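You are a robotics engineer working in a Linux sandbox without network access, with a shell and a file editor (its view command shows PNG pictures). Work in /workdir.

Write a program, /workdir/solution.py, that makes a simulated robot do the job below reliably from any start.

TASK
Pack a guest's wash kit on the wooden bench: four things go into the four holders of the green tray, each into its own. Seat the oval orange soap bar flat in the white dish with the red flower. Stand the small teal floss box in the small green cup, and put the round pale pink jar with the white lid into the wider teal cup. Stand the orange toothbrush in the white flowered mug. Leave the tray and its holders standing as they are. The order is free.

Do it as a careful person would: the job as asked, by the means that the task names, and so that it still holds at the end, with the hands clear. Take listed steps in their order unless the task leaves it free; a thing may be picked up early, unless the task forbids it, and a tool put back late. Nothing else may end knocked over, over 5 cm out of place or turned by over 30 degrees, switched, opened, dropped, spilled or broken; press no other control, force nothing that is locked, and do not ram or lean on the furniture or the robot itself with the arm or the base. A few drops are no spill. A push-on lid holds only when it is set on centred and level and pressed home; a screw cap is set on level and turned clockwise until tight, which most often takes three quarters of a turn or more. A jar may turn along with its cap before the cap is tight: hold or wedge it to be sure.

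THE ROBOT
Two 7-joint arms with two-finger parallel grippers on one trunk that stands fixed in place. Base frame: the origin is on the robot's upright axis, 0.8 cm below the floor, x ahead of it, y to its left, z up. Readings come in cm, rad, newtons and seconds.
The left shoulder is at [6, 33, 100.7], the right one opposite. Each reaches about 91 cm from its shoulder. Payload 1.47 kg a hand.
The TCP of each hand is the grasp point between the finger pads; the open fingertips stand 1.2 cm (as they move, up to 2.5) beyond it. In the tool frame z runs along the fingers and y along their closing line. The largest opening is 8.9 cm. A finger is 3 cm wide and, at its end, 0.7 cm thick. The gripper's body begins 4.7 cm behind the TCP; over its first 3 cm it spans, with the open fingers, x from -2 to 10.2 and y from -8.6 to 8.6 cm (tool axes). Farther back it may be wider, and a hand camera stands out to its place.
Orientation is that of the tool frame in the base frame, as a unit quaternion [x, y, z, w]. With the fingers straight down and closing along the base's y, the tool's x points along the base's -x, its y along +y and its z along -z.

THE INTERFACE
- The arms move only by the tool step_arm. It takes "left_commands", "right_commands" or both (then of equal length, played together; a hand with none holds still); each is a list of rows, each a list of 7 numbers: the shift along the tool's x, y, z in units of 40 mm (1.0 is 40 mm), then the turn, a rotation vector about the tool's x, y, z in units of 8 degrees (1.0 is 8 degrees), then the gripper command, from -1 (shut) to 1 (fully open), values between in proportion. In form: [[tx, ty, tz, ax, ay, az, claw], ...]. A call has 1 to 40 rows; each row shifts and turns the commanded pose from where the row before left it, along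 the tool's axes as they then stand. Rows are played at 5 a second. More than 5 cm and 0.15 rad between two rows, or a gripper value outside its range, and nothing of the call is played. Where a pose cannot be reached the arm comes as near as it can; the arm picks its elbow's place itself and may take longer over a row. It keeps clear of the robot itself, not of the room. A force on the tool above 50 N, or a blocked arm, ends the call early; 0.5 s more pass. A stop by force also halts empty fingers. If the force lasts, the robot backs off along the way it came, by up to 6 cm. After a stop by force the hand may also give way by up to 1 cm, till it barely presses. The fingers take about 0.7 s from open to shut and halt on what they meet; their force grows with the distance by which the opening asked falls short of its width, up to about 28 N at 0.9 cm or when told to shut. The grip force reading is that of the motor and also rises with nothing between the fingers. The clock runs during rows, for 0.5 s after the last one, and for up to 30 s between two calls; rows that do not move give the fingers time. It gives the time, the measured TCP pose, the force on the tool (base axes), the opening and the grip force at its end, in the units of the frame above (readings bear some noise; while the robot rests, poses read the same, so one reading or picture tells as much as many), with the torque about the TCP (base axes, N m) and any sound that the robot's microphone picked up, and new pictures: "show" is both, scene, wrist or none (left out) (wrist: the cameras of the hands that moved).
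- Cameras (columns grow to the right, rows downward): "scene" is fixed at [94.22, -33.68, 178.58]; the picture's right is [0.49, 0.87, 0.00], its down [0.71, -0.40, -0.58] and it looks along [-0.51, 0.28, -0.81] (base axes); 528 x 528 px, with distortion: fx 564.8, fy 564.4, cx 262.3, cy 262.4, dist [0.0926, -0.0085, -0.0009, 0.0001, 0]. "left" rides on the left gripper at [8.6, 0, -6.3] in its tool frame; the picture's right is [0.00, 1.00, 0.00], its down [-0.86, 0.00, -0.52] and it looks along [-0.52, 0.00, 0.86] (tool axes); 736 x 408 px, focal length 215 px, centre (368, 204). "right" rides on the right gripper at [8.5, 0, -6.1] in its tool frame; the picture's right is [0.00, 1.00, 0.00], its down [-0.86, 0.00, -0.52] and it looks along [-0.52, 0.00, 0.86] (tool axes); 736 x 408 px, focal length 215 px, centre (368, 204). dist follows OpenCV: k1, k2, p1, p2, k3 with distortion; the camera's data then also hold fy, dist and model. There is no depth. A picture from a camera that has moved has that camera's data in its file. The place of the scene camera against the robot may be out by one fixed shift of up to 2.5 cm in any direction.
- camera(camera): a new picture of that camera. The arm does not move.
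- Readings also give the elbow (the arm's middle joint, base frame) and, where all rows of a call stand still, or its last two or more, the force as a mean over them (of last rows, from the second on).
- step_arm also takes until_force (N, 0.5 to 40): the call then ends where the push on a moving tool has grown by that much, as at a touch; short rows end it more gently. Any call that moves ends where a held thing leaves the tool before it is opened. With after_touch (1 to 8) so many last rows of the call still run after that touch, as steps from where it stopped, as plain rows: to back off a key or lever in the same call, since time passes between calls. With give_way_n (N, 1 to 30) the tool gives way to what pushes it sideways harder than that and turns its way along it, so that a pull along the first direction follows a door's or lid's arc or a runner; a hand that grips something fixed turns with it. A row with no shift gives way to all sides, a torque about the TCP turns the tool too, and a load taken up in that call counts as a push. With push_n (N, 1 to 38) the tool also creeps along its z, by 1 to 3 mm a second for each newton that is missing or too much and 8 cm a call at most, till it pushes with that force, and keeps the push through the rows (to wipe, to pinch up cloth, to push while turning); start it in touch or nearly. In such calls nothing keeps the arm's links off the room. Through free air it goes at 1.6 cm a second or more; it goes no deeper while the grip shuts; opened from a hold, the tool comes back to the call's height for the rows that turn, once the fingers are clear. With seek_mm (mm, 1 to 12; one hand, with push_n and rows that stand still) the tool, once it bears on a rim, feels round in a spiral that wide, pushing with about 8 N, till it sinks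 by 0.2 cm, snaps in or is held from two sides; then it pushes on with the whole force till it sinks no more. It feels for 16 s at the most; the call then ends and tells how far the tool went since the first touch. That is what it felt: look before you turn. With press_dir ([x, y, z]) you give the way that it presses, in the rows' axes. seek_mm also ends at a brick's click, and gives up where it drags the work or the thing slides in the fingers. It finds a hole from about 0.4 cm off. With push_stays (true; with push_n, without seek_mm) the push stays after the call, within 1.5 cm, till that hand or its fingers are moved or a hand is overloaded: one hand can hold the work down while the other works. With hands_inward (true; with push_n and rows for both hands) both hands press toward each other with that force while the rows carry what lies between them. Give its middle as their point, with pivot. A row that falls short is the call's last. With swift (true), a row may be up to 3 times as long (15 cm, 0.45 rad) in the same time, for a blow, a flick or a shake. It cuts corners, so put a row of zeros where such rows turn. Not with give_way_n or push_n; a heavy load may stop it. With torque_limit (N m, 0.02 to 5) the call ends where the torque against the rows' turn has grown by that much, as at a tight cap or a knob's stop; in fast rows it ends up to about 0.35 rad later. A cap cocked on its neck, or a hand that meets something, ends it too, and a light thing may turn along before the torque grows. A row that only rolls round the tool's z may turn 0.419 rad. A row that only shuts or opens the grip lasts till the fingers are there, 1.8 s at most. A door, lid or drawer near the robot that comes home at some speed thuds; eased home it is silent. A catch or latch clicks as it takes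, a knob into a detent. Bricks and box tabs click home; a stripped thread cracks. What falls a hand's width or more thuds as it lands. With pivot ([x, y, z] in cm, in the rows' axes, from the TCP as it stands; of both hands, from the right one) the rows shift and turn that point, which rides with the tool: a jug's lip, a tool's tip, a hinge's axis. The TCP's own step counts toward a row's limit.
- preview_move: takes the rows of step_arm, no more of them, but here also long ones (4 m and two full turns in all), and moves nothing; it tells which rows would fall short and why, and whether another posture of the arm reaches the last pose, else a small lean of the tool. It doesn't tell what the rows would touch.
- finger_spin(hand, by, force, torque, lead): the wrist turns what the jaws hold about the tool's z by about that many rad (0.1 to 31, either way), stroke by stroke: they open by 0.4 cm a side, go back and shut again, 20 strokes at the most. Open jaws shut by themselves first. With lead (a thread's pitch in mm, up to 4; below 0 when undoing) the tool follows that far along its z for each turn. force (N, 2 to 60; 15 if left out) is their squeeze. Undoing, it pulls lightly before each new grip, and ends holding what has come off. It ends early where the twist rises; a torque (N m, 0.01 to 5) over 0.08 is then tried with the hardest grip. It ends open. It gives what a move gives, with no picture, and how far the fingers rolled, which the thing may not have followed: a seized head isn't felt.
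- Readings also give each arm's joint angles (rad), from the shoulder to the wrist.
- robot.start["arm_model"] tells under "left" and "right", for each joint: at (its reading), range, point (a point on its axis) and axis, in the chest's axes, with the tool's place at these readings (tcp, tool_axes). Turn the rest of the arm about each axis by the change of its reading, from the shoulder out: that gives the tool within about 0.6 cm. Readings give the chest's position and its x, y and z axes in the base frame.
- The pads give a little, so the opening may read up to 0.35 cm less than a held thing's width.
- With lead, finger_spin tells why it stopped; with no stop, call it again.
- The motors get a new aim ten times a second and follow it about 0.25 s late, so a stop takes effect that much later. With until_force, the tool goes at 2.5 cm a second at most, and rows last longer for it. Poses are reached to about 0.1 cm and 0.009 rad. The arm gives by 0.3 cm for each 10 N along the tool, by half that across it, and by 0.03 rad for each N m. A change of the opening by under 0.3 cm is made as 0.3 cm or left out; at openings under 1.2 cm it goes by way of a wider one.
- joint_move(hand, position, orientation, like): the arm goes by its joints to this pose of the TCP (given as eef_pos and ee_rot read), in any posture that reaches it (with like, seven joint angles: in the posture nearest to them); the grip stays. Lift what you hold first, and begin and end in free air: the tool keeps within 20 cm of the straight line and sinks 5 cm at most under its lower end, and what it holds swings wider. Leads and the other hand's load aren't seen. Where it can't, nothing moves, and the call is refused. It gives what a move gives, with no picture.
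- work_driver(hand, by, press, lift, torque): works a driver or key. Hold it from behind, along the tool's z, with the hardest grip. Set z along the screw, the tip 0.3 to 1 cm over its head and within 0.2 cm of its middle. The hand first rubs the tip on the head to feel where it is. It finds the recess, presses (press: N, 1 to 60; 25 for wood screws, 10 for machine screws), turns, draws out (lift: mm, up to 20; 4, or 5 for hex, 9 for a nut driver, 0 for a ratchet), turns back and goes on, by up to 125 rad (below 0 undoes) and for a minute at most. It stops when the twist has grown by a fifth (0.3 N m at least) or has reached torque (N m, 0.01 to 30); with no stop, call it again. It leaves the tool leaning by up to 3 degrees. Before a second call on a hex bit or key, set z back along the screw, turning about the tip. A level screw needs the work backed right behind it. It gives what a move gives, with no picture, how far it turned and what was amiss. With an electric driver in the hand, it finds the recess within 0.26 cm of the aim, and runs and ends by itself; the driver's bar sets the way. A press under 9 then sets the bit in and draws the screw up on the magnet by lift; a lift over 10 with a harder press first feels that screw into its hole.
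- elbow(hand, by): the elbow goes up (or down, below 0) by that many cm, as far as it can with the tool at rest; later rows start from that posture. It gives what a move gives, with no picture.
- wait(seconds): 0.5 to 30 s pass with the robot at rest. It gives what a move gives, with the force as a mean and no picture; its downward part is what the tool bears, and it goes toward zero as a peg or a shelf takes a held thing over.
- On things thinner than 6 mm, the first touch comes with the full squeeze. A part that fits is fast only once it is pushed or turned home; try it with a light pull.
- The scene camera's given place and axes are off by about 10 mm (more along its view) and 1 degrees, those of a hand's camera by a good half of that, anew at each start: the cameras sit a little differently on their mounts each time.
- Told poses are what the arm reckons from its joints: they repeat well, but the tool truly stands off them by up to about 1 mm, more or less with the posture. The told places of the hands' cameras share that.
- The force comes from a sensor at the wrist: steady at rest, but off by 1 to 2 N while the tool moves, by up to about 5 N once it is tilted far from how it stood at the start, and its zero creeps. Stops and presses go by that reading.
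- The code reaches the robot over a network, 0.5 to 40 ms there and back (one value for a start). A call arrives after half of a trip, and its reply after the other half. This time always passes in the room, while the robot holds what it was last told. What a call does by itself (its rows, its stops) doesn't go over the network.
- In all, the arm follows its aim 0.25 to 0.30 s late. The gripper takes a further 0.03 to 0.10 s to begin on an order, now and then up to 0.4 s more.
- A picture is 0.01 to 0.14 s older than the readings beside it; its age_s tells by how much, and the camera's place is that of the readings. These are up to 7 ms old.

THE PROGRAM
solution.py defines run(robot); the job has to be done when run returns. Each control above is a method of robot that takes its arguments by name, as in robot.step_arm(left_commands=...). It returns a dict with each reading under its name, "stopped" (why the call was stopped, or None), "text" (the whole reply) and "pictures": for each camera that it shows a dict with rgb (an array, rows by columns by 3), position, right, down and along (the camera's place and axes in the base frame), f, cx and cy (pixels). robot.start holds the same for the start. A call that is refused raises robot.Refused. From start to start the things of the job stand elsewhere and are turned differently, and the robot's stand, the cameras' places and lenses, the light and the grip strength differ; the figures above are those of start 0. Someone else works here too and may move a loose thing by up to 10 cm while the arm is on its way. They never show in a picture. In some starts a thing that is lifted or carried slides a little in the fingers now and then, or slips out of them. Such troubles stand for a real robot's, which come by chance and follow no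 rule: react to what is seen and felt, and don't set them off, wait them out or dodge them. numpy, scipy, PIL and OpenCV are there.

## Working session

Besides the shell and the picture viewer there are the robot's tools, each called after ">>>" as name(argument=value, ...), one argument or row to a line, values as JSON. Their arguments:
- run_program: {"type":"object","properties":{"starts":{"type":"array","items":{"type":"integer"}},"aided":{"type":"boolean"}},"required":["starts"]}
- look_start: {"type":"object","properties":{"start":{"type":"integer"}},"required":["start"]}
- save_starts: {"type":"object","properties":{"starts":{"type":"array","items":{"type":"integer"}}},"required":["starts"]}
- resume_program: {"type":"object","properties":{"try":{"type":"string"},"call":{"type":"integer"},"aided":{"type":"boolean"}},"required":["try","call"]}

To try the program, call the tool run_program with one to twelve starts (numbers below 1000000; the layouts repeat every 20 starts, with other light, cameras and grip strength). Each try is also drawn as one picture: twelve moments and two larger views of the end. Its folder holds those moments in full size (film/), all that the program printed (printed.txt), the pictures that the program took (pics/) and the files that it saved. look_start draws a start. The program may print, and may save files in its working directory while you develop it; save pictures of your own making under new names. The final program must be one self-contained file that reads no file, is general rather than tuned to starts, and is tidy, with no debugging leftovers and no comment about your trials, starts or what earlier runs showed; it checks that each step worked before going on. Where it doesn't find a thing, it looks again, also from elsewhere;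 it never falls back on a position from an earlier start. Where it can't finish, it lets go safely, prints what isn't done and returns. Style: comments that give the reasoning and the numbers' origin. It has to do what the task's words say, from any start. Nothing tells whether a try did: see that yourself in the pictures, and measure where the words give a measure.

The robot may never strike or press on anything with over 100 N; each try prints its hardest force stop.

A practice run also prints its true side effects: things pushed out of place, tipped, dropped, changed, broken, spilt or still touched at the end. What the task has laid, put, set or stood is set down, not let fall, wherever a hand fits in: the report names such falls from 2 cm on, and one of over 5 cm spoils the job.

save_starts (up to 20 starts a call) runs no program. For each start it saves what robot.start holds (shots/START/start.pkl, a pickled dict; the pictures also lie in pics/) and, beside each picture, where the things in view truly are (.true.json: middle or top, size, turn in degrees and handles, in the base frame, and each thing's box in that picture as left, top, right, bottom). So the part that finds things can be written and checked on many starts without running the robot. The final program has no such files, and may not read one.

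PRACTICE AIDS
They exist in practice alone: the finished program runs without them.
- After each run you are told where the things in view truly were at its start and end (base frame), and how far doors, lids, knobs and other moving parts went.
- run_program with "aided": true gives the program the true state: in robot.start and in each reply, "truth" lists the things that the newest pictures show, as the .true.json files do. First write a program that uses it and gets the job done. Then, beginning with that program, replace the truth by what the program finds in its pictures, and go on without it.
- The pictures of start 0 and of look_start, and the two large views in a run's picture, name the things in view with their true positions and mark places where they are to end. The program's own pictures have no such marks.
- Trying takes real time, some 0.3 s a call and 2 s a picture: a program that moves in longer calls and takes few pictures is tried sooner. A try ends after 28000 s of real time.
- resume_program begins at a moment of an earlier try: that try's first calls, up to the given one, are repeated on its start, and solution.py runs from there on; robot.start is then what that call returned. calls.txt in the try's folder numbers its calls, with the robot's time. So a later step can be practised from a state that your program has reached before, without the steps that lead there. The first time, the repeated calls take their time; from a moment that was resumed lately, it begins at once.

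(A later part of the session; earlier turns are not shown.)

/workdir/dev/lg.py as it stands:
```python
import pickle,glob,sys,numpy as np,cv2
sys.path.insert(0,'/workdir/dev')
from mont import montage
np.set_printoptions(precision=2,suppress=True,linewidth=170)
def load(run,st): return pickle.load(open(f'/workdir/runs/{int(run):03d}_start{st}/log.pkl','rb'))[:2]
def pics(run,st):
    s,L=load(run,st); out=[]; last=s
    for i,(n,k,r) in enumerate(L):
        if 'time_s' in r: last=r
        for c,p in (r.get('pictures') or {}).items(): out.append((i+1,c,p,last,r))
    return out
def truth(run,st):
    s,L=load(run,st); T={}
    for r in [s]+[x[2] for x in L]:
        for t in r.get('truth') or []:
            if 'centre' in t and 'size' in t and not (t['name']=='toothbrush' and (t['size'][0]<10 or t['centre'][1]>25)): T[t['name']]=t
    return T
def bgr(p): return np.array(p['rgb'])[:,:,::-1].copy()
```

```bash
cd /workdir && cat src/e_plan.py
```

```text
# ---------------------------------------------------------------- planning

class Obstacles:
    """Points to keep clear of, and the bench's top under them."""

    def __init__(self, points, level):
        self.points, self.level = points, level

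    def box_gaps(self, frame, boxes):
        """The room round each box and its mirror image in y; below 0 where it is run into."""
        local = apply(inverse(frame), self.points)
        local[:, 1] = np.abs(local[:, 1])
        local = local[((local > boxes.min((0, 2)) - 3) & (local < boxes.max((0, 2)) + 3)).all(1)]
        beyond = np.abs(local[:, None] - boxes.mean(2)) - np.ptp(boxes, axis=2) / 2
        return (np.linalg.norm(beyond.clip(0), axis=2) + np.minimum(beyond.max(2), 0)).min(0, initial=3)

    def heights(self, frame, boxes):
        """How far above the bench each box and its mirror image end."""
        up = np.array([frame[2, 0], -abs(frame[2, 1]), frame[2, 2]])
        return frame[2, 3] + (boxes * up[:, None]).min(2).sum(1) - self.level

    def gaps(self, arm, tool, opening):
        """The room round each part of the hand, and round the wrist joint (6.5 cm in radius)."""
        boxes, wrist = hand_boxes(opening), arm.wrist(tool)
        at_wrist = np.linalg.norm(self.points - wrist, axis=1).min(initial=wrist[2] - self.level) - 6.5
        return np.append(np.minimum(self.box_gaps(tool, boxes), self.heights(tool, boxes)), at_wrist)

    def altitude(self, arm, tool):
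        """The height over the bench of the lowest point of the hand and its load."""
        lowest = self.heights(tool, hand_boxes(arm.opening)).min()
        if arm.load:
            lowest = min(lowest, apply(tool @ arm.load[1], arm.load[0].points)[:, 2].min() - self.level)
        return lowest

    def room(self, arm, tool):
        gaps = self.gaps(arm, tool, arm.opening)
        if arm.load:
            gaps = np.append(gaps, self.box_gaps(tool @ arm.load[1], arm.load[0].box[None]))
        return gaps.min()

    def route(self, arm, goal):
        """Poses that lead up, across and down to goal, as low as leaves 2 cm of room."""
        path = [tool_at(station) for station in spaced([arm.station(arm.tool), arm.station(goal)], 3, 15)]
        enough = min(2, self.room(arm, arm.tool), self.room(arm, goal)) - 0.1
        options = []
        for rise in range(0, 16, 2):
            altitude = max(self.altitude(arm, arm.tool), self.altitude(arm, goal)) + rise
            tools = [arm.within_reach(raised(tool, altitude - self.altitude(arm, tool))) for tool in path]
            options.append((enough - min(self.room(arm, tool) for tool in tools), tools))
            if options[-1][0] <= 0:
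                break
        return cheapest(options)[1] + [goal]


# tool is the tool's pose in the thing's frame; width is the thing's between the pads.
Grip = namedtuple("Grip", "cost tool width")
# source is the thing's pose once the fingers have squared it up; way is hover, grip and lift.
Pick = namedtuple("Pick", "cost source opening way")
# way is the tool's pose above the holder's rim and at letting go.
Ending = namedtuple("Ending", "cost holder site way")
Plan = namedtuple("Plan", "cost arm grip pick ending")

SPARE = 1.6         # the fingers come down this much wider than the thing
LIFT = 2.5          # a load is carried no higher than need be, so that a fall does no harm
HOVER = 7.0         # fingertips at this height pass over any of the four things


def grip_at(cost, end, yaw, tilt, width):
    """The grip that has the middle of the fingers' ends at this point of the thing."""
    return Grip(cost, pose(end) @ pointing_down(yaw, tilt) @ pose(-UP * fingertip_reach(width)), width)


def dip(tilt):
    """How far the lower corner of a leaning finger lies below the middle of its end."""
    return 1.5 * abs(np.sin(np.radians(tilt)))


def packing_grips(shape):
    """Grips that leave the fingers room in the shape's holder."""
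    tilts = (0, 8, -8, 15, -15, 22, -22, 30, -30, 38, 45, 52)
    if shape is JAR:
        # The fingers don't fit between jar and cup. Held by the lid alone, it gets 2.8 cm deep into it.
        return [grip_at(abs(t) / 8, (0, 0, 0.75), 0, t, 5.2) for t in tilts if abs(t) <= 30]
    if shape is FLOSS:
        # Across its thickness and near its top, the fingers just fit into the tapered cup with it.
        return [grip_at(cost + abs(t) / 6, (0, 0, z), 0, t, 1.8)
                for t in tilts if abs(t) <= 15 for cost, z in ((0, 1.0), (3, 1.4))]
    if shape is SOAP:
        # The pads reach well past its widest line. End to end it is held less surely.
        return [grip_at(cost + abs(t) / 30, (0, 0, max(-1.0, dip(t) - 1.2)), yaw, t, width)
                for t in tilts for cost, yaw, width in ((0, 0, 3.9), (1.5, 90, 6.4))]
    # The brush is held by its neck (x 2.5 to 6.4), which stays above the mug's rim. A hand that
    # leans over the head has less far to turn, but must keep off the bristles, 1.4 cm up.
    grips = []
    for t, way in itertools.product(tilts, (1, -1)):
        x = 5.95 - 1.4 * np.tan(np.radians(max(t * way, 0))) - 1.5 * np.cos(np.radians(t))
        grips.append(grip_at((t / 35) ** 2, (x, 0, dip(t) - 0.45), 90 + 90 * way, t, 0.8))
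    return grips


def fetching_grips(shape):
    """Grips that only serve to bring a thing out of an awkward place."""
    tilts = (-25, 0, 15, 30, 45, 60)
    if shape is BRUSH:
        return [grip_at(abs(x) / 8, (x, 0, dip(t) - 0.45), yaw, t, width) for t in tilts for yaw in (0, 180)
                for x, width in ((-8, 1.05), (-4.5, 1.15), (-1, 1.1), (3, 0.9))]
    if shape is JAR:
        return [grip_at(0, (0, 0, z), 0, t, 5.2) for t in tilts for z in (0.9, -0.3)]
    low = (lambda t: max(-0.6, dip(t) - 1.3)) if shape is SOAP else (lambda t: 0.7)
    return [grip_at(yaw / 90, (0, 0, low(t)), yaw, t, 2 * half)
            for t in tilts for yaw, half in ((0, shape.box[1, 1]), (90, shape.box[0, 1]))]


def righting_grips(shape):
    """Grips for a thing on its side: the hand leans 30 degrees one way and 60 the other."""
    grips = []
    for yaw, tilt in itertools.product((0, 90), (-30, 60)):
        sine, cosine = np.sin(np.radians(tilt)), np.cos(np.radians(tilt))
        under = turn("z", yaw)[:3, 0] * np.sign(sine)
        depth, width = np.abs(turn("z", yaw)[:2, :2]) @ shape.box[:2, 1]
        end = under * min(depth - 0.15 - 1.5 * cosine, 0.8 * abs(sine)) + UP * (0.5 - 0.8 * cosine)
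        grips.append(grip_at(0, end, yaw, tilt, 2 * width))
    return grips


def likenesses(shape, place):
    """The poses in which the shape looks the same."""
    if shape is BRUSH:      # its stem is round, so any side of it may count as the top
        along = place[:3, 0]
        side = unit(np.cross(UP, along))
        return [pose(place[:3, 3], np.column_stack([along, side, np.cross(along, side)]))]
    if shape is JAR:
        return [place @ turn("z", yaw) for yaw in range(0, 360, 15)]
    return [place] + [place @ turn(axis, 180) for axis in "xyz"]


def seats(shape, holder):
    """Yield a cost and the thing's poses in the holder's frame: above the rim, and set down."""
    entry = max(holder.rim, 0 if holder is BARE_SPOT else TRAY.rim) + 2
    for yaw in range(-180, 180, 15):
        axes = turn("z", yaw)
        if holder is MUG:
            # The brush goes in head up, leaning by 18 degrees, which leaves 1 cm between it and the
            # mug at the floor and at the rim. So it has little way to tip when it is let go.
            leaning = turn("y", -72) @ pose((9.45, 0, 0))
            yield 0, axes @ pose((0, 0, entry)) @ leaning, axes @ pose((-1.5, 0, holder.floor + 0.1)) @ leaning
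            continue
        # The dish's flat is long enough for the soap only about lengthwise.
        # From the bench, the brush is easiest to stand up with its head away from the robot.
        cost = abs(wrapped(2 * yaw)) / 20 if holder is DISH else abs(yaw) / 60 * (shape is BRUSH)
        if holder is not DISH or cost < 2:
            yield cost, shape.resting(axes, 0, 0, entry), shape.resting(axes, 0, 0, holder.floor)


def backed_off(tool, level):
    """The pose drawn back along the fingers till their tips are about at level."""
    return tool @ pose(-UP * max((level - tool[2, 3]) / max(-tool[2, 2], 0.4) + 2.5, 3))


def best_few(options, count):
    return sorted((option for option in options if option.cost < np.inf), key=lambda option: option.cost)[:count]


class Planner:
    """Chooses how a shape is taken and set down.

    Nothing may be run into among the fixed obstacles; the clutter's bulk is only an upper bound.
    Tool poses near those that have failed before cost more.
    """

    def __init__(self, shape, fixed, clutter, failures):
        self.shape, self.fixed, self.clutter, self.failures = shape, fixed, clutter, failures

    def effort(self, arm, opening, tool, way):
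        cost = max(arm.strain(each) for each in way)
        if cost == np.inf:
            return cost
        gaps = self.fixed.gaps(arm, tool, opening)
        if gaps.min() < -0.15:
            return np.inf
        cost += 3 * (ramp(gaps, 1.5, 0) ** 2).sum() + 4 * (ramp(self.clutter.gaps(arm, tool, opening), 1.5, -1) ** 2).sum()
        return cost + 3 * sum(distance(tool, failed) < 1.5 and np.abs(tool - failed)[:3, :3].max() < 0.3
                              for failed in self.failures)

    def picks(self, arm, grip, place, skews):
        """skews are the angles by which the closing fingers may turn the thing on the bench."""
        for square, skew in itertools.product(likenesses(self.shape, place), skews):
            pivot = pose(apply(square @ grip.tool, UP * (fingertip_reach(grip.width) - 0.5)))
            source = pivot @ turn("z", skew) @ inverse(pivot) @ square
            # A 3 cm wide finger set at an angle to the thing needs more room.
            opening = grip.width + SPARE + 3 * np.tan(np.radians(abs(skew)))
            tool = source @ grip.tool
            way = [backed_off(tool, self.fixed.level + HOVER), tool, raised(tool, LIFT)]
            if opening <= FULL_OPENING:
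                yield Pick(abs(skew) / 12 + self.effort(arm, opening, tool, way), source, opening, way)

    def endings(self, arm, grip, holder, site):
        for cost, entry, home in seats(self.shape, holder):
            tool = site @ home @ grip.tool
            if holder is TEAL_CUP:      # the way down ends with the fingertips on its rim
                tips = apply(tool, corners((-1.5, 1.5), [0], [fingertip_reach(grip.width)]))
                tool = raised(tool, site[2, 3] + holder.rim - tips[:, 2].min())
            way = [site @ entry @ grip.tool, tool]
            yield Ending(cost + self.effort(arm, grip.width + 0.5, tool, way), holder, site, way)

    def plans(self, arms, place, grips, holder, site, skews=(0,)):
        for arm, grip in itertools.product(arms, grips):
            picks = best_few(self.picks(arm, grip, place, skews), 2)
            endings = best_few(self.endings(arm, grip, holder, site), 2) if picks else []
            for pick, ending in itertools.product(picks, endings):
                yield Plan(grip.cost + pick.cost + ending.cost, arm, grip, pick, ending)
```

```bash
cd /workdir && cat src/f_task.py
```

```text
# ---------------------------------------------------------------- the job

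FOUND = 0.62        # share of an outline that must be confirmed; look-alikes reach about half
EASY = 8.0          # a plan in the open costs 2 to 6
ATTEMPTS = 8


class Packer:
    def __init__(self, robot):
        self.robot = robot
        self.arms = [Arm(robot, "left"), Arm(robot, "right")]
        self.sites = {}         # holder: its pose on the bench
        self.places = {}        # thing: where it was last known to be
        self.packed = set()
        self.failures = []      # tool poses at which a step did not work out
        self.views, self.sightings = [], []     # what the clutter is worked out from
        self.clutter = self.bare = np.zeros((0, 3))

    @property
    def level(self):
        return self.sites[TRAY][2, 3]

    # ------------------------------------------------------------ getting about

    def fixed_points(self, but=None):
        clouds = [apply(site, holder.wall()) for holder, site in self.sites.items()]
        for shape, place in self.places.items():
            if shape is not but:
                clouds.append(apply(place, shape.filling))
                if shape is BRUSH and self.holder_at(place[:3, 3]) is MUG:      # it may roll round the rim
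                    clouds += [apply(self.sites[MUG], ring(r, r, z)) for r, z in ((4.5, 14), (7, 18), (5, 19), (2, 19))]
        return np.vstack(clouds)

    def obstacles(self, arm):
        return Obstacles(np.vstack([self.fixed_points(arm.load and arm.load[0]), self.clutter]), self.level)

    def travel(self, arm, goal):
        arm.move(self.obstacles(arm).route(arm, goal), 10 if arm.load else 20)

    def park(self, arm):
        """Put a hand well above the bench on its own side, out of the other's way, with the tray in view."""
        spot = self.sites[TRAY][:3, 3] + (-14, 38 * arm.sign, 24)
        rest = arm.within_reach(pose(spot) @ turn("x", -35 * arm.sign) @ pointing_down(0, 35))
        if distance(arm.tool, rest) > 4:
            self.travel(arm, rest)

    def partner(self, arm):
        return self.arms[arm is self.arms[0]]

    def arms_by_distance(self, point):
        return sorted(self.arms, key=lambda arm: np.linalg.norm(point - arm.shoulder))

    def look(self, arm, target, height, yaw=0, tilt=15):
        """A view of target from at least that height; higher if the hand lacks room there."""
        for more in range(0, 16, 2):
            tool = arm.vantage(target, height + more, yaw, tilt)
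            if self.obstacles(arm).room(arm, tool) > 2.5:
                break
        self.park(self.partner(arm))
        self.travel(arm, tool)
        return arm.view()

    # ------------------------------------------------------------ surveying

    def survey(self):
        pictures = self.robot.start["pictures"]
        views = [View(pictures["scene"])] + [View(pictures[arm.side], tool=arm.tool, opening=arm.opening)
                                             for arm in self.arms]
        tray = find_tray(views)
        for tilt in (20, 45):
            if tray is None:        # look ahead, from the height at which the hands are known to be free
                for arm in self.arms:
                    arm.move([pose((40, 22 * arm.sign, arm.tool[2, 3])) @ pointing_down(0, tilt)])
                tray = find_tray(views[:1] + [arm.view() for arm in self.arms])
        if tray is None:
            raise Setback("the tray is nowhere to be seen")
        self.sites[TRAY] = tray

        self.views, levels, overviews = [], [], []
        for arm in self.arms:
            # The wood beside the tray is seen with the hand turned and tilted in several
            # ways, which tells the camera's shift and turn apart from the bench's height.
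            beside = tray[:3, 3] + (2, 27 * arm.sign, 0)
            views = [self.look(arm, beside + (x, y * arm.sign, 0), 30, yaw * arm.sign, tilt)
                     for x, y, yaw, tilt in ((0, 22, 0, 20), (0, 6, -70, 15), (8, 0, 0, 45), (3, 10, 0, 0),
                                             (0, -6, 70, 15), (-2, -24, 0, 20))]
            balance_colours(views)
            levels.append(calibrate(views, beside))
            self.views += views
            overviews.append(views[-1])
        self.sites[TRAY] = raised(tray, np.mean(levels) - tray[2, 3])
        self.measure_holders(overviews, afresh=True)
        if not set(HOLDER_OF.values()) <= set(self.sites):
            raise Setback("not all holders can be made out")
        for shape in HOLDER_OF:
            score, place = self.search(shape, self.views, tray[:3, 3] + (8, 0, 0), (30, 70))
            if score > FOUND / 2:
                self.note(shape, place)
        self.map_clutter()

    def fit_tray(self, views):
        rough = likely_places(TRAY_SHAPE, views, self.sites[TRAY][:3, 3], self.level, (30, 30), 1, 1.0)[0][1]
        return fit(TRAY_SHAPE, rough, views, {}, ON_A_TOP, (20, 20, 12, 12, 8, 5, 5))

    def measure_holders(self, views, afresh=False):
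        """Take over the sites that the views show clearly, unless they differ only by noise."""
        def offer(holder, place, clear):
            place = raised(place, self.level - place[2, 3])
            if clear and (afresh or distance(place, self.sites[holder]) > 0.35):
                self.sites[holder] = place

        tray = self.fit_tray(views)
        offer(TRAY, tray, agreement(TRAY_SHAPE, tray, views, {}) > 0.55)
        middle, walls = self.sites[TRAY][:3, 3], {TRAY: self.sites[TRAY]}
        rough = likely_places(DISH_SHAPE, views, middle, self.level + TRAY.floor, (12, 14), 1)[0][1]
        dish = fit(DISH_SHAPE, rough, views, walls, ON_A_TOP)
        offer(DISH, dish, agreement(DISH_SHAPE, dish, views, walls) > 0.5)
        for cup in CUPS:        # a rim scores 0.5 or more, anything else about 0.1
            site, score = find_rim(cup, views, middle, 10)
            offer(cup, site, score > 0.28)

    def note(self, shape, place):
        self.places[shape] = place
        self.sightings.append(apply(place, shape.points))

    def map_clutter(self):
        self.clutter, self.bare = find_clutter(self.views, self.sites[TRAY], self.sightings)

    # ------------------------------------------------------------ finding the things

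    def holder_at(self, point):
        for holder in (*CUPS, DISH, TRAY):
            if holder.surrounds(apply(inverse(self.sites[holder]), point)):
                return holder
        return BARE_SPOT

    def search(self, shape, views, middle, span):
        """The shape's best place near middle, and the share of its outline that confirms it."""
        found = []
        for _, rough in likely_places(shape, views, middle, self.level, span):
            place = fit(shape, raised(rough, self.holder_at(rough[:3, 3]).floor), views, self.sites, ON_A_TOP)
            score = agreement(shape, place, views, self.sites)
            # Some ways of lying look much alike from above; the usual one has the benefit of doubt.
            found.append((0.08 * (place[2, 2] < 0.5) - score, score, place))
        return cheapest(found)[1:]

    def inspect(self, shape, point):
        """Look closely round a point of the bench, from two sides. Gives the shape's place or None."""
        for _ in range(2):
            point = np.array([*point[:2], self.level])
            arm = self.arms_by_distance(point)[0]
            aside = 8 * unit(np.cross(UP, point - arm.shoulder)) * arm.sign
            views = [self.look(arm, point + aside, 24), self.look(arm, point - aside, 24)]
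            self.views = self.views[:12] + self.views[12:][-8:] + views
            score, place = self.search(shape, views, point, (24, 30))
            if score < FOUND * 0.7:
                return None
            if np.linalg.norm(place[:2, 3] - point[:2]) < 8:
                break
            point = place[:3, 3]
        return place if score > FOUND else None

    def locate(self, shape):
        """Find a thing: where it was last known to be, else anywhere along the bench."""
        spots = [self.places[shape][:3, 3]] if shape in self.places else []
        sweep = apply(self.sites[TRAY], corners((0, 18), (-50, -25, 0, 25, 50), [0]))
        spots += sorted(sweep, key=lambda spot: np.linalg.norm(spot - spots[0]) if spots else 0)
        for spot in spots:
            place = self.inspect(shape, spot)
            if place is not None:
                self.note(shape, place)
                return place
        raise DeadEnd("it is nowhere to be seen")

    def is_seated(self, shape):
        """Look into the shape's holder, if it can be there. The holders are measured again on the way."""
        point = self.sites[HOLDER_OF[shape]][:3, 3]
        if shape in self.places and np.linalg.norm(self.places[shape][:2, 3] - point[:2]) > 10:
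            return False
        # A second look is taken from higher up and, to see past a glint, from farther apart.
        for height, apart in ((36, 14), (40, 20)) if shape is BRUSH else ((27, 5), (32, 9)):
            arm = self.arms_by_distance(point)[0]
            aside = unit(np.cross(UP, point - arm.shoulder)) * apart * arm.sign
            views = [self.look(arm, point + way * aside, height, 0, 22) for way in ((-1, 0, 1) if shape is BRUSH else (-1, 1))]
            self.measure_holders(views)
            score, place = find_seated(shape, views, self.sites)
            if score > FOUND:
                self.note(shape, place)
                return True
        return False

    # ------------------------------------------------------------ choosing a way

    def planner(self, shape):
        return Planner(shape, Obstacles(self.fixed_points(shape), self.level), Obstacles(self.clutter, self.level),
                       self.failures)

    def bare_spots(self, shape, arm, near):
        """Two roomy spots of the bench within the arm's easy reach, not far from a point."""
        spots = self.bare[::5]
        room = cKDTree(np.vstack([self.fixed_points(shape), self.clutter])[:, :2]).query(spots[:, :2])[0]
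        # Far enough from the bench's edge, nearly all of the 154 square cm within 7 cm is bare.
        inland = cKDTree(self.bare).query_ball_point(spots, 7, return_length=True) / 154
        reach = np.linalg.norm((spots - arm.shoulder)[:, :2], axis=1)
        cost = (np.linalg.norm(spots - near, axis=1) / 4 + 3 * (13 - room).clip(0) + 60 * (0.9 - inland).clip(0)
                + (np.abs(reach - 52) - 8).clip(0) + (-spots[:, 1] * arm.sign).clip(0))
        for _ in range(2):
            spot = spots[cost.argmin()]
            yield pose(spot)
            cost[np.linalg.norm(spots - spot, axis=1) < 8] = np.inf

    def plans(self, shape, place, detour):
        """Yield ways to move a thing, the easiest first: into its holder or, at the
        further cost of a detour, to a bare spot where it can be gripped anew."""
        planner, home = self.planner(shape), HOLDER_OF[shape]
        direct = best_few(planner.plans(self.arms, place, packing_grips(shape), home, self.sites[home]), 16)
        yield from (plan for plan in direct if plan.cost < EASY)
        others = [plan for plan in direct if plan.cost >= EASY]
        fallen = shape is not BRUSH and abs(place[2, 2]) < 0.9
        grips = fetching_grips(shape) + (righting_grips(shape) if fallen else [])
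        for arm in self.arms:
            for spot in self.bare_spots(shape, arm, place[:3, 3]):
                plans = planner.plans([arm], place, grips, BARE_SPOT, spot, (0, 17, -17, 32, -32))
                others += [plan._replace(cost=plan.cost + detour) for plan in best_few(plans, 10)]
        yield from best_few(others, 30)

    # ------------------------------------------------------------ moving a thing

    def transfer(self, shape, place, detour):
        """Move a thing by the easiest plan that the arm can follow. Gives where to."""
        self.map_clutter()
        for plan in self.plans(shape, place, detour):
            self.park(self.partner(plan.arm))
            if plan.arm.can_pass(plan.pick.way + plan.ending.way):
                self.pick_up(plan.arm, shape, place, plan.grip, plan.pick)
                self.carry(plan.arm, plan.ending)
                self.set_down(plan.arm, plan.ending)
                return plan.ending.holder
        raise DeadEnd("no grip reaches it")

    def confirm(self, arm, shape, place, tool, leeway):
        """Check from where the hand is that the thing is still in its place. Gives its small offset."""
        views = [arm.view()]
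        seen = fit(shape, place, views, self.sites, SHIFTING)
        # In the hand's shadow, or with a glint, as little as a third of the outline may show.
        if agreement(shape, seen, views, self.sites) < 0.25 or distance(seen, place) > leeway:
            self.failures.append(tool)
            raise Setback("it is no longer where it was seen")
        return seen @ inverse(place)

    def pick_up(self, arm, shape, place, grip, pick):
        arm.set_opening(pick.opening)
        self.travel(arm, pick.way[0])
        offset = self.confirm(arm, shape, place, pick.way[1], 0.7)
        hover, tool, _ = (offset @ each for each in pick.way)
        arm.move([hover])
        if arm.feel(tool @ pose(-UP), 2.5, 3.0) or arm.feel(tool, 1.0):
            blocked = distance(arm.tool, tool) > 0.4
            arm.move([arm.tool @ pose(-UP * 0.1)])
            if blocked:
                self.failures.append(tool)
                raise Setback("the fingers met something on their way down")
        self.confirm(arm, shape, offset @ place, tool, 1.0)

        arm.set_opening(0)
        # The pads give by up to 0.35 cm.
        if not -0.5 < arm.opening - grip.width < 0.45:
            self.failures.append(tool)
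            raise Setback("the fingers did not close on it as planned")
        arm.load = shape, inverse(arm.tool) @ offset @ pick.source
        arm.move([raised(arm.tool, LIFT)], 6)

    def carry(self, arm, ending):
        """Stay low up to the tray's side and come in from there, so that the load
        never hangs over another holder, nor high up by the bench's edge."""
        entry, tray, obstacles = ending.way[0], self.sites[TRAY], self.obstacles(arm)
        here, there = apply(inverse(tray), [arm.tool[:3, 3], entry[:3, 3]])
        gates = []
        if ending.holder is not BARE_SPOT and abs(here[1]) > TRAY.half_axes[1]:
            gates = [pose(tray[:3, 1] * (np.sign(here[1]) * (TRAY.half_axes[1] + 8) - there[1])) @ entry]
        if gates and ending.holder is MUG:      # the brush travels lying, and is stood up only there
            now, then = (heading((tool @ arm.load[1])[:3, 0]) for tool in (arm.tool, entry))
            gates.insert(0, pose(gates[0][:3, 3], (turn("z", then - now) @ arm.tool)[:3, :3]))
        for gate in gates:
            gate = arm.within_reach(raised(gate, LIFT - obstacles.altitude(arm, gate)))
            if obstacles.room(arm, gate) > 1.2 and arm.strain(gate) < np.inf:
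                self.travel(arm, gate)
        self.travel(arm, entry)

    def load_has_slid(self, arm, views):
        """Measure how the load sits. Between flat pads it can only slide and turn in their plane."""
        shape, held = arm.load
        model, believed, axes = STEM if shape is BRUSH else shape, arm.tool @ held, arm.tool[:3, [0, 2, 1]]
        fitted = fit(model, believed, views, {}, np.vstack([axes * (1, 1, 0), axes * (0, 0, 1)]))
        if not fits_better(model, fitted, believed, views):
            return False
        arm.load = shape, inverse(arm.tool) @ fitted
        return True

    def ending_as_held(self, arm, holder, site):
        """The way to set the load down as it now sits in the fingers, with the least turn of the hand."""
        shape, held = arm.load
        endings = self.planner(shape).endings(arm, Grip(0, inverse(held), arm.opening), holder, site)
        turned = (each._replace(cost=each.cost + 3 * np.abs(each.way[0] - arm.tool)[:3, :3].max()) for each in endings)
        return next((ending for ending in best_few(turned, 6) if arm.can_pass(ending.way)), None)

    def lower(self, arm, ending):
        """Lower the load till it is borne, and let go. Gives False, back above, if that is not where it should be."""
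        entry, low = ending.way
        down = unit(low[:3, 3] - entry[:3, 3])
        self.travel(arm, entry)
        touched = arm.feel(pose(-1.2 * down) @ low, 2.5, 3.0) or arm.feel(pose(0.9 * down) @ low, 0.7, 1.5)
        if not touched or distance(arm.tool, low) > 1.4:
            self.failures.append(low)
            arm.move([entry], 6)
            return False
        self.let_go(arm, ending.holder)
        return True

    def let_go(self, arm, holder):
        """Open the fingers and draw them back, but first see that the thing stays behind."""
        shape, held = arm.load
        # In the green cup the fingers have 0.6 cm to spare; opened farther, they wedge and lift it.
        opening = arm.opening + {GREEN_CUP: 0.33, DISH: 0.6}.get(holder, SPARE)
        for _ in range(3):
            low, self.places[shape] = arm.tool, arm.tool @ held
            arm.set_opening(opening)
            arm.move([low @ pose(-UP * 1.2)], 3)
            if holder is not GREEN_CUP or not fits_better(shape, arm.tool @ held, self.places[shape], [arm.view()]):
                break
            # Shutting frees the fingers, and higher up the cup is wider.
            arm.feel(low, 1.0)
            arm.set_opening(0)
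            arm.move([raised(low, 0.4)], 3)
        else:
            arm.set_opening(opening)
        clear = backed_off(arm.tool, self.level + max(holder.rim + 2, HOVER))
        arm.move([arm.within_reach(clear @ pose(-UP * 3 * (holder is MUG)))], 6)

    def set_down(self, arm, ending):
        for again in (False, True):
            views = [arm.view(), self.partner(arm).view()]
            tray, believed = self.fit_tray(views[1:]), raised(self.sites[TRAY], TRAY.rim / 2)
            if distance(tray, believed) > 1.5 and fits_better(TRAY_SHAPE, tray, believed, views[1:]):
                raise Setback("the tray has been moved")
            if self.load_has_slid(arm, views) or again:
                ending = self.ending_as_held(arm, ending.holder, ending.site)
            if ending is None:
                raise Setback("it has turned too far in the fingers")
            if self.lower(arm, ending):
                return
        raise Setback("it did not come to rest where it should")

    def put_back(self, arm):
        """Set the load down on the bench: as it belongs if that can be done, else as it hangs."""
        shape, held = arm.load
        spots = list(self.bare_spots(shape, arm, arm.tool[:3, 3]))
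        for spot in spots:
            ending = self.ending_as_held(arm, BARE_SPOT, spot)
            if ending and self.lower(arm, ending):
                return
        above = pose([*spots[0][:2, 3], arm.tool[2, 3] + LIFT - self.obstacles(arm).altitude(arm, arm.tool)], arm.tool[:3, :3])
        self.travel(arm, arm.within_reach(above))
        arm.feel(raised(arm.tool, -2 * LIFT), 1.5)
        self.places[shape] = arm.tool @ held
        arm.set_opening(arm.opening + SPARE)

    def recover(self):
        """After a setback, get both hands empty and clear, and check on the holders."""
        for arm in self.arms:
            if arm.slipped:     # the search for it starts under the hand
                shape, held = arm.load
                self.places[shape] = shape.resting(np.eye(4), *(arm.tool @ held)[:2, 3], self.level)
            elif arm.load:
                self.put_back(arm)
                self.measure_holders([self.look(arm, self.sites[TRAY][:3, 3] + (0, y, 0), 32) for y in (-6, 6)])
            if arm.claw == -1:
                arm.set_opening(arm.opening + 1)
            if self.obstacles(arm).room(arm, arm.tool) < 1.5:
                height = MUG.rim + 2 if self.holder_at(arm.tool[:3, 3]) is not BARE_SPOT else HOVER
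                arm.move([arm.within_reach(backed_off(arm.tool, self.level + height))], 6)

    def pack(self, shape):
        """See to it that a thing is in its holder. Gives whether anything had to be handled."""
        self.packed.discard(shape)
        handled, detour = False, 3
        for attempt in range(ATTEMPTS + 1):
            try:
                if self.is_seated(shape):
                    self.packed.add(shape)
                if shape in self.packed or attempt == ATTEMPTS:
                    break
                holder = self.transfer(shape, self.locate(shape), detour)
                # One detour is not followed by another while there is any direct way.
                handled, detour = True, 100 if holder is BARE_SPOT else 3
            except DeadEnd as trouble:
                print(f"The {shape.name}: {trouble}.")
                break
            except (Setback, self.robot.Refused) as trouble:
                print(f"The {shape.name}: {trouble}.")
                handled, detour = True, 3
                self.recover()
        return handled


def run(robot):
    packer = Packer(robot)
    packer.survey()
    # Handling one thing may upset another, so the last round only looks.
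    for _ in range(3):
        if not any([packer.pack(shape) for shape in HOLDER_OF]):
            break
    for arm in packer.arms:
        packer.park(arm)
    print("Not packed:", [shape.name for shape in HOLDER_OF if shape not in packer.packed])
```

```bash
cd /workdir && cat dev/build.py dev/trace.py dev/drop.py dev/sm.py dev/rv.py dev/slips.py; ls runs | tail -30; ls shots | head -30
```

```text
import sys,glob
parts=sorted(glob.glob('/workdir/src/?_*.py'))
s=''.join(open(p).read() for p in parts)
for a in sys.argv[1:]: s+=open(f'/workdir/dev/{a}.py').read() if a.isidentifier() else a+'\n'
open('/workdir/solution.py','w').write(s); print(len(s.splitlines()),'lines')


# ================= dev tracing =================
import sys, pickle, time, traceback
_NAMES={SOAP:'honey soap bar',FLOSS:'dental floss box',JAR:'lip balm jar',BRUSH:'toothbrush',GREEN_CUP:'dosing cup',TEAL_CUP:'mixing cup',MUG:'flowered tooth mug',DISH:'flowered soap dish',TRAY:'peg tray'}
_LOG=[]; _T={}; _EV=[]; _S={'t':0}
def _say(*a): print(f"[{len(_LOG)} {_S['t']:.0f}s]",*a,file=_S['f'],flush=True)
def _note(r):
    for t in r.get('truth') or []:
        if isinstance(t,dict) and 'centre' in t and 'size' in t:
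            if t['name']=='toothbrush' and abs(max(t['size'])-18.9)>0.35 and t['centre'][1]>20: continue
            if t['name']=='toothbrush' and (t['centre'][1]>25 or t['centre'][0]>88): continue
            _T[t['name']]=t
class _Robot:
    def __init__(s,r): s.r=r; s.start=r.start; s.Refused=r.Refused; _note(r.start)
    def __getattr__(s,n):
        def f(**k):
            try: r=getattr(s.r,n)(**k)
            except s.Refused as e: _LOG.append((n,k,{})); _say('REFUSED',n,e); raise
            q=dict(r); q['pictures']={c:{a:b for a,b in p.items() if a!='rgb'} for c,p in r['pictures'].items()}
            _LOG.append((n,k,q)); _note(r); _S['t']=r.get('time_s',_S['t'])
            if r['stopped'] and 'as much as was asked' not in r['stopped']: _say('stop:',r['stopped'][:90])
            if n=='preview_move' and 'every row' not in r['text']: _say('preview:',r['text'][:170])
            return r
        return f
def _err(k,X):
    t=_T.get(_NAMES[k])
    if X is None: return 'None'
    return f"{X[:3,3]}"+(f" err {X[:3,3]-t['centre']} dyaw {(heading(X[:3,0])-t['yaw']+90)%180-90:.0f} tilt {t['tilt']}" if t else '')
def _wrap(cls,name,post):
    f=getattr(cls,name)
    def g(*a,**k):
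        r=f(*a,**k); post(r,*a); return r
    setattr(cls,name,g)
def _state(P): return dict(sites={h.name:p for h,p in P.sites.items()},places={h.name:p for h,p in P.places.items()},mounts={a.side:(a.mount.copy(),a.cast.copy()) for a in P.arms},loads={a.side:a.load and (a.load[0].name,a.load[1]) for a in P.arms})
_wrap(Packer,'__init__',lambda r,P,*a:_S.update(P=P))
_wrap(Arm,'view',lambda r,a,*x:_EV.append((len(_LOG),a.side,_state(_S['P']))))
def _holders(r,P,*a):
    o=' '.join(f"{h.name.split()[-1]} {(p[:2,3]-_T[_NAMES[h]]['centre'][:2] if _T else p[:2,3]).round(1)}" for h,p in P.sites.items())
    if o!=_S.get('h'): _S['h']=o; _say('holders',o)
_wrap(Packer,'measure_holders',_holders)
_wrap(Packer,'search',lambda r,P,sh,*a:_say('search',sh.name,f'{r[0]:.2f}',_err(sh,r[1])))
_fs=find_seated
def find_seated(sh,*a):
    r=_fs(sh,*a); _say('seated',sh.name,f'{r[0]:.2f}',_err(sh,r[1])); return r
_co=fits_better
def fits_better(sh,f,b,V):
    w={}; r=_co(sh,f,b,V); k=BRUSH if sh is STEM else sh
    if sh is not TRAY_SHAPE: _say('load belief' if len(V)>1 else 'stays',f'{agreement(sh,b,V,w):.2f}',_err(k,b),'fit',f'{agreement(sh,f,V,w):.2f}',_err(k,f),f'turned {angle_between(b[:3,0],f[:3,0]):.0f} {angle_between(b[:3,2],f[:3,2]):.0f}','TAKEN' if r else '')
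    return r
_conf=Packer.confirm
def _confirm(P,arm,sh,place,*lee):
    global agreement
    ag=agreement
    def spy(s,X,*a):
        r=ag(s,X,*a); _say('confirm',sh.name,f'{r:.2f} shift {distance(X,place):.2f}',_err(sh,X)); return r
    agreement=spy
    try: return _conf(P,arm,sh,place,*lee)
    finally: agreement=ag
Packer.confirm=_confirm
_pick=Packer.pick_up
def _pick_up(P,m,shape,place,grip,pick):
    t=pick.way[1]; _say('plan',shape.name,f'{m.side} {pick.cost:.1f} w{grip.width:.1f} ({m.station(t)[5]-heading(t[:3,3]-m.shoulder):.0f},{np.degrees(np.arcsin(t[2,0])):.0f},{m.stretch(t):.0f})')
    _pick(P,m,shape,place,grip,pick); _say('picked',m.opening,m.readings[m.side+'_finger_force'])
Packer.pick_up=_pick_up
def _lowered(r,P,m,e):
    t=e.way[1]; _say('lowered',r,e.holder.name,t[:2,3],f'({m.station(t)[5]-heading(t[:3,3]-m.shoulder):.0f},{np.degrees(np.arcsin(t[2,0])):.0f},{m.stretch(t):.0f}) short {_S["felt"][2,3]-t[2,3]:.2f}')
_wrap(Packer,'lower',_lowered)
_wrap(Arm,'feel',lambda r,a,*x:_S.update(felt=a.tool))
def _inhand(r,a,*x):
    t=a.load and _T.get(_NAMES[a.load[0]])
    if t:
        d=apply(inverse(a.tool),t['centre'])-a.load[1][:3,3]; X=a.tool@a.load[1]
        tilt=90-angle_between(X[:3,0],UP) if a.load[0] is BRUSH else angle_between(X[:3,2],UP)
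        if np.linalg.norm(d)>0.55 or (abs(abs(tilt)-t['tilt'])>4 and not (a.load[0] is BRUSH and t['tilt']>85)): _say('SLID',a.load[0].name,d,'tilt',t['tilt'],f'vs {tilt:.0f} w',a.opening)
_wrap(Arm,'play',_inhand)
_run=run
def run(robot):
    np.set_printoptions(precision=2,suppress=True)
    _S['f']=open('out.txt','w'); so=sys.stdout; sys.stdout=_S['f']
    try: _run(_Robot(robot))
    except Exception: traceback.print_exc(file=_S['f']); print('CRASH',file=so)
    finally:
        sys.stdout=so; _say('end'); _S['f'].close()
        pickle.dump(({k:v for k,v in robot.start.items() if k!='pictures'},_LOG,_EV),open('log.pkl','wb'))


# ================= dev: practice drops, to rehearse the recovery =================
_play=Arm.play; _DR={}
def _drop_play(a,stations,**o):
    if not _DR:
        g=np.random.default_rng(int(abs(a.robot.start['pictures']['scene']['position'][0])*1000))
        for sh,(p,lo,hi) in _WHEN.items(): _DR[sh]=int(g.integers(lo,hi)) if g.random()<p else 10**6
    if a.load and not o:
        sh=a.load[0]; n=_DR[sh]
        if n<len(stations):
            _DR[sh]=10**6; c=a.commands(stations[:n+2]); rows=list(c.values())[0]
            for r in rows[-2:]: r[6]=min(1.,2*(a.opening+1.0)/FULL_OPENING-1)
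            a.robot.step_arm(**c); a.readings=a.robot.step_arm(**{a.side+'_commands':[[0]*6+[-1.]]*6})
            t=_T[_NAMES[sh]]; _say('DROP',sh.name,apply(inverse(_S['P'].sites[TRAY]),a.tool[:3,3]),'->',apply(inverse(_S['P'].sites[TRAY]),t['centre']),'tilt',t['tilt'])
            a.slipped=True; raise Setback('it slipped from the fingers')
        _DR[sh]-=len(stations)
    return _play(a,stations,**o)
Arm.play=_drop_play
# summary of runs: true outcome from the log, and events
from rv import *
def verdict(T):
    n=len(T.L); o=[]
    if not T.truth(n,TRAY): return '?'
    z0=T.truth(30,TRAY)['centre'][2]-3
    for sh,h in HOLDER_OF.items():
        t,c=T.truth(n,sh),T.truth(n,h); d=np.array(t['centre'])-c['centre']; z=t['centre'][2]-z0; tilt=t['tilt']
        ok={JAR:abs(z-2.8)<.5 and tilt<12,SOAP:abs(z-2.5)<.4 and min(tilt,180-tilt)<10,FLOSS:abs(z-3.35)<.4 and tilt<15,BRUSH:abs(z-10)<.7}[sh] and np.hypot(*d[:2])<2.3 and c['tilt']<3
        if not ok: o.append(f'{sh.name} d {d[:2].round(1)} z {z:.1f} tilt {tilt}')
    return '; '.join(o) or 'OK'
if __name__=='__main__':
    for d in sorted(glob.glob(f'/workdir/runs/{int(sys.argv[1]):03d}_start*')):
        st=d.split('start')[-1]; T=Try(sys.argv[1],st); print('==',st,verdict(T),len(T.L),'calls'); last=None; k=0
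        for l in open(d+'/out.txt'):
            if any(w in l for w in ('SLID','The ','TAKEN','stop:','REFUSED','Error','preview:','DROP','lowered False','lowered True bench')) or ('Not ' in l and '[]' not in l):
                key=l.split(']',1)[-1][:12] if l[0]=='[' else l
                if key!=last and k<int(sys.argv[2] if len(sys.argv)>2 else 10): print('  ',l.rstrip()[:200 if 'TAKEN' in l else 120]); k+=1
                last=key
from ev import *
import json
BY={k.name:k for k in NAMES}
class Try:
    def __init__(s,run,st):
        s.dir=f'/workdir/runs/{int(run):03d}_start{st}'; s.start,s.L,s.EV=pickle.load(open(s.dir+'/log.pkl','rb')); s.ev={n:(side,S) for n,side,S in s.EV}; s.tag=f'{run}/{st}'
        s.files=dict(zip([i+1 for i,l in enumerate(s.L) if l[2].get('pictures')],[f for f in sorted(glob.glob(s.dir+'/pics/*.png'),key=lambda f:int(f.split('/')[-1].split('_')[0])) if '/000_' not in f]))
        s.mounts=s.EV[-1][2]['mounts']
    def reading(s,n):
        for _,_,r in s.L[:n][::-1]:
            if 'time_s' in r: return r
        return s.start
    def view(s,n):
        side,p=list(s.L[n-1][2]['pictures'].items())[0]; p=dict(p); p['rgb']=cv2.imread(s.files[n])[...,::-1]; r=s.reading(n)
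        return View(p,*s.mounts[side],tool(r,side),r[side+'_gripper_width'])
    def sites(s,n): return {BY[k]:v for k,v in s.ev[n][1]['sites'].items()}
    def places(s,n): return {BY[k]:v for k,v in s.ev[n][1]['places'].items()}
    def load(s,n):
        side,S=s.ev[n]; l=S['loads'][side]; return l and (BY[l[0]],l[1])
    def truth(s,n,k):
        for _,_,r in s.L[:n][::-1]:
            for t in r.get('truth') or []:
                if t['name']==NAMES[k] and 'centre' in t and not (k is BRUSH and (t['centre'][1]>25 or t['centre'][0]>88)): return t
    def marks(s,word):
        return [(int(l[1:].split()[0]),l) for l in open(s.dir+'/out.txt') if l.startswith('[') and word in l]
    def before(s,n,k=1): return [m for m in s.ev if m<=n][-k:]
def label(im,t): cv2.putText(im,str(t),(3,14),0,.45,(0,255,255),1,cv2.LINE_AA); return im
from rv import *
np.set_printoptions(precision=1,suppress=True)
for d in sorted(glob.glob('/workdir/runs/*/log.pkl')):
    run,st=d.split('/')[-2].split('_start')
    if int(run)<int(sys.argv[1]): continue
    T=Try(run,st)
    for n,(name,k,r) in enumerate(T.L,1):
        if 'left the tool' in (r.get('stopped') or '') and 'DROP' not in r['stopped']:
            side=[x for x in k if x.endswith('_commands')][0][:-9]; m=n; path=0
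            while not (T.L[m-1][0]=='step_arm' and len(T.L[m-1][1].get(side+'_commands',[]))==1):
                path+=np.linalg.norm(np.array(T.reading(m)[side+'_eef_pos'])-T.reading(m-1)[side+'_eef_pos']); m-=1
            g=T.reading(m); print(run,st,n,'w',g[side+'_gripper_width'],'dt %.1f'%(r['time_s']-g['time_s']),'path %.1f'%path,'d',np.array(r[side+'_eef_pos'])-g[side+'_eef_pos'],'w after',r[side+'_gripper_width'])
008_start10
008_start15
008_start3
008_start4
008_start5
008_start6
009_start100
009_start101
009_start102
009_start107
009_start108
009_start109
010_start107
011_start107
012_start100
012_start107
012_start108
012_start111
012_start112
012_start113
012_start114
012_start116
012_start117
012_start118
013_start120
013_start123
013_start125
013_start129
013_start132
013_start138
0
1
10
11
12
13
14
15
16
17
18
19
2
3
4
5
6
7
8
9
```

```bash
cd /workdir && cat dev/ev.py | head -45; grep -h "seated toothbrush" runs/01[23]*/out.txt | cut -c1-110; cd dev && python slips.py 5
```

```text
import sys,time; sys.path.insert(0,'/workdir/dev')
from lg import *
for f in sorted(glob.glob('/workdir/src/?_*.py')): exec(compile(open(f).read(),f,'exec'))
def tool(r,side): return pose(r[side+'_eef_pos'],Rotation.from_quat(r[side+'_ee_rot']).as_matrix())
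def views(run,st,side,m=None):
    m=np.zeros(6) if m is None else m; c=np.zeros(2)
    V=[View(p[2],m,c,tool(p[3],side),p[3][side+'_gripper_width']) for p in pics(run,st) if p[1]==side]
    balance_colours(V[:6]); return V
def crop(v,shape,X,size=260,pad=1.6,cls=None):
    uv=v.project(apply(X,shape.points)); c=(uv.min(0)+uv.max(0))/2; s=size/(np.ptp(uv,axis=0).max()*pad)
    A=np.array([[s,0,size/2-s*c[0]],[0,s,size/2-s*c[1]]])
    src=v.rgb[...,::-1] if cls is None else cv2.cvtColor(np.uint8(255*v.match(cls,lattice(np.arange(v.rgb.shape[1]),np.arange(v.rgb.shape[0])).transpose(1,0,2)))&v.open,cv2.COLOR_GRAY2BGR)
    im=cv2.warpAffine(src,A,(size,size),flags=cv2.INTER_CUBIC)
    for pts,_ in shape.parts:
        h=cv2.convexHull(np.int32(16*(v.project(apply(X,pts))*s+A[:,2]))); cv2.polylines(im,[h],True,(255,0,255),1,cv2.LINE_AA,4)
    return im
NAMES={SOAP:'honey soap bar',FLOSS:'dental floss box',JAR:'lip balm jar',BRUSH:'toothbrush',GREEN_CUP:'dosing cup',TEAL_CUP:'mixing cup',MUG:'flowered tooth mug',DISH:'flowered soap dish',TRAY:'peg tray'}
if __name__=='__main__':
  ims=[]
  for st in (2,6,9,10,13,16):
    T=truth(6,st); J=T['lip balm jar']; z0=J['foot_top_z'][0]; tray=pose([*J['centre'][:2],z0])@turn('z',J['yaw']+90)@pose([5.9,-23,0])
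    def err(k,X):
        if NAMES[k] not in T: return '?'
        t=T[NAMES[k]]; return f"{X[:2,3]-t['centre'][:2]}"+(f" {(heading(X[:3,0])-t['yaw']+90)%(360 if k is BRUSH else 180)-90:.0f}" if k in(SOAP,FLOSS,BRUSH,DISH) else '')
    for side,sg in (('left',1),('right',-1)):
        V=views(6,st,side); z=calibrate(V[:6],tray[:3,3]+[0,sg*25,1.5]); tray[2,3]=z; line=f'{st} {side} dz {z-z0:.2f}'
        t0=time.time()
        for cup in CUPS:
            X,s=find_rim(cup,[V[5]],tray[:3,3],10); line+=f' | {cup.colour} {err(cup,X)} {s:.2f}'
        X=likely_places(DISH_SHAPE,[V[5]],tray[:3,3],z+.45,(12,14),1)[0][1]; X=fit(DISH_SHAPE,X,[V[5]],{TRAY:tray},ON_A_TOP); line+=f' | dish {err(DISH,X)} {agreement(DISH_SHAPE,X,[V[5]],{TRAY:tray}):.2f}\n    '
        for k,sh in enumerate((JAR,SOAP) if sg>0 else (FLOSS,BRUSH)):
          for W in (V[:6],V[6+2*k:8+2*k]):
            res=[]
            for s,X in likely_places(sh,W,tray[:3,3]+[8,0,0],z,(30,70)):
                X=fit(sh,X,W,{TRAY:tray},ON_A_TOP); res.append((agreement(sh,X,W,{TRAY:tray}),s,X))
            res.sort(key=lambda r:-r[0]); X=res[0][2]
            line+=f' | {sh.name[:5]} {err(sh,X)} {res[0][0]:.2f}/{res[1][0]:.2f}'
          ims.append(crop(W[0],sh,X))
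        print(line,f'{time.time()-t0:.1f}s')
  montage(ims,6,'/workdir/view/a.png')
[164 275s] seated toothbrush 1.00 [ 62.55 -10.66  95.45] err [ 0.05 -0.16 -0.35] dyaw -2 tilt 66
[184 305s] seated toothbrush 1.00 [ 62.52 -10.57  95.45] err [ 0.02 -0.07 -0.35] dyaw 1 tilt 66
[150 256s] seated toothbrush 1.00 [64.91  2.04 96.33] err [-0.19 -0.16 -0.17] dyaw -2 tilt 66
[168 277s] seated toothbrush 1.00 [64.91  2.04 96.33] err [-0.19 -0.16 -0.17] dyaw -2 tilt 66
[147 244s] seated toothbrush 0.99 [61.3  -3.94 95.79] err [ 0.    0.16 -0.31] dyaw -2 tilt 65
[167 273s] seated toothbrush 0.99 [61.3  -3.94 95.79] err [ 0.    0.16 -0.31] dyaw -2 tilt 65
[237 388s] seated toothbrush 1.00 [66.83  0.44 95.31] err [-0.27 -0.36 -0.19] dyaw -3 tilt 91
[255 409s] seated toothbrush 1.00 [66.69  0.42 95.38] err [-0.41 -0.38 -0.12] dyaw -3 tilt 91
[258 415s] seated toothbrush 1.00 [66.69  3.36 95.81] err [-0.21 -0.34 -0.19] dyaw -3 tilt 91
[276 436s] seated toothbrush 1.00 [66.54  3.33 95.88] err [-0.36 -0.37 -0.12] dyaw -3 tilt 91
[148 257s] seated toothbrush 0.98 [60.89  1.43 94.87] err [-0.31 -0.17 -0.23] dyaw -1 tilt 65
[168 288s] seated toothbrush 1.00 [60.89  1.43 94.87] err [-0.31 -0.17 -0.23] dyaw -1 tilt 65
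[164 278s] seated toothbrush 1.00 [56.25 -0.24 95.8 ] err [ 0.05  0.16 -0.3 ] dyaw -1 tilt 65
[184 308s] seated toothbrush 1.00 [56.43 -0.26 95.73] err [ 0.23  0.14 -0.37] dyaw -4 tilt 65
[163 274s] seated toothbrush 1.00 [61.26 -4.07 94.95] err [ 0.06 -0.27 -0.15] dyaw 0 tilt 66
[183 303s] seated toothbrush 1.00 [61.26 -4.07 94.95] err [ 0.06 -0.27 -0.15] dyaw 0 tilt 66
[159 267s] seated toothbrush 1.00 [65.66 -7.72 95.2 ] err [ 0.16  0.08 -0.4 ] dyaw 4 tilt 66
[179 296s] seated toothbrush 1.00 [65.66 -7.72 95.2 ] err [ 0.16  0.08 -0.4 ] dyaw 4 tilt 66
[159 266s] seated toothbrush 1.00 [61.59 -2.35 96.53] err [-0.01 -0.25 -0.17] dyaw -9 tilt 66
[179 296s] seated toothbrush 0.99 [61.59 -2.35 96.53] err [-0.01 -0.25 -0.17] dyaw -9 tilt 66
[195 319s] seated toothbrush 1.00 [ 62.42 -10.46  95.69] err [ 0.02  0.14 -0.41] dyaw -1 tilt 66
[219 354s] seated toothbrush 1.00 [ 62.42 -10.46  95.69] err [ 0.02  0.14 -0.41] dyaw -1 tilt 66
[256 411s] seated toothbrush 1.00 [67.44 -3.82 95.64] err [ 0.04  0.18 -0.46] dyaw -4 tilt 66
[276 440s] seated toothbrush 1.00 [67.3  -3.89 95.71] err [-0.1   0.11 -0.39] dyaw -4 tilt 66
[155 265s] seated toothbrush 1.00 [60.68 -1.55 96.37] err [-0.12  0.05 -0.43] dyaw -1 tilt 66
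[175 294s] seated toothbrush 1.00 [60.68 -1.55 96.37] err [-0.12  0.05 -0.43] dyaw -1 tilt 66
[202 341s] seated toothbrush 0.74 [67.12  3.83 96.32] err [-8.18 -0.17 -3.18] dyaw 23 tilt 6
[220 362s] seated toothbrush 0.76 [67.08  3.94 96.32] err [-8.22 -0.06 -3.18] dyaw 26 tilt 6
[174 285s] seated toothbrush 1.00 [61.58 -2.49 96.61] err [-0.02 -0.39 -0.29] dyaw -4 tilt 65
[194 314s] seated toothbrush 1.00 [61.58 -2.49 96.61] err [-0.02 -0.39 -0.29] dyaw -4 tilt 65Traceback (most recent call last):
  File "/workdir/dev/slips.py", line 6, in <module>
    T=Try(run,st)
  File "/workdir/dev/rv.py", line 6, in __init__
    s.dir=f'/workdir/runs/{int(run):03d}_start{st}'; s.start,s.L,s.EV=pickle.load(open(s.dir+'/log.pkl','rb')); s.ev={n:(side,S) for n,side,S in s.EV}; s.tag=f'{run}/{st}'
                                                     ^^^^^^^^^^^^^^^^
ValueError: not enough values to unpack (expected 3, got 2)
```

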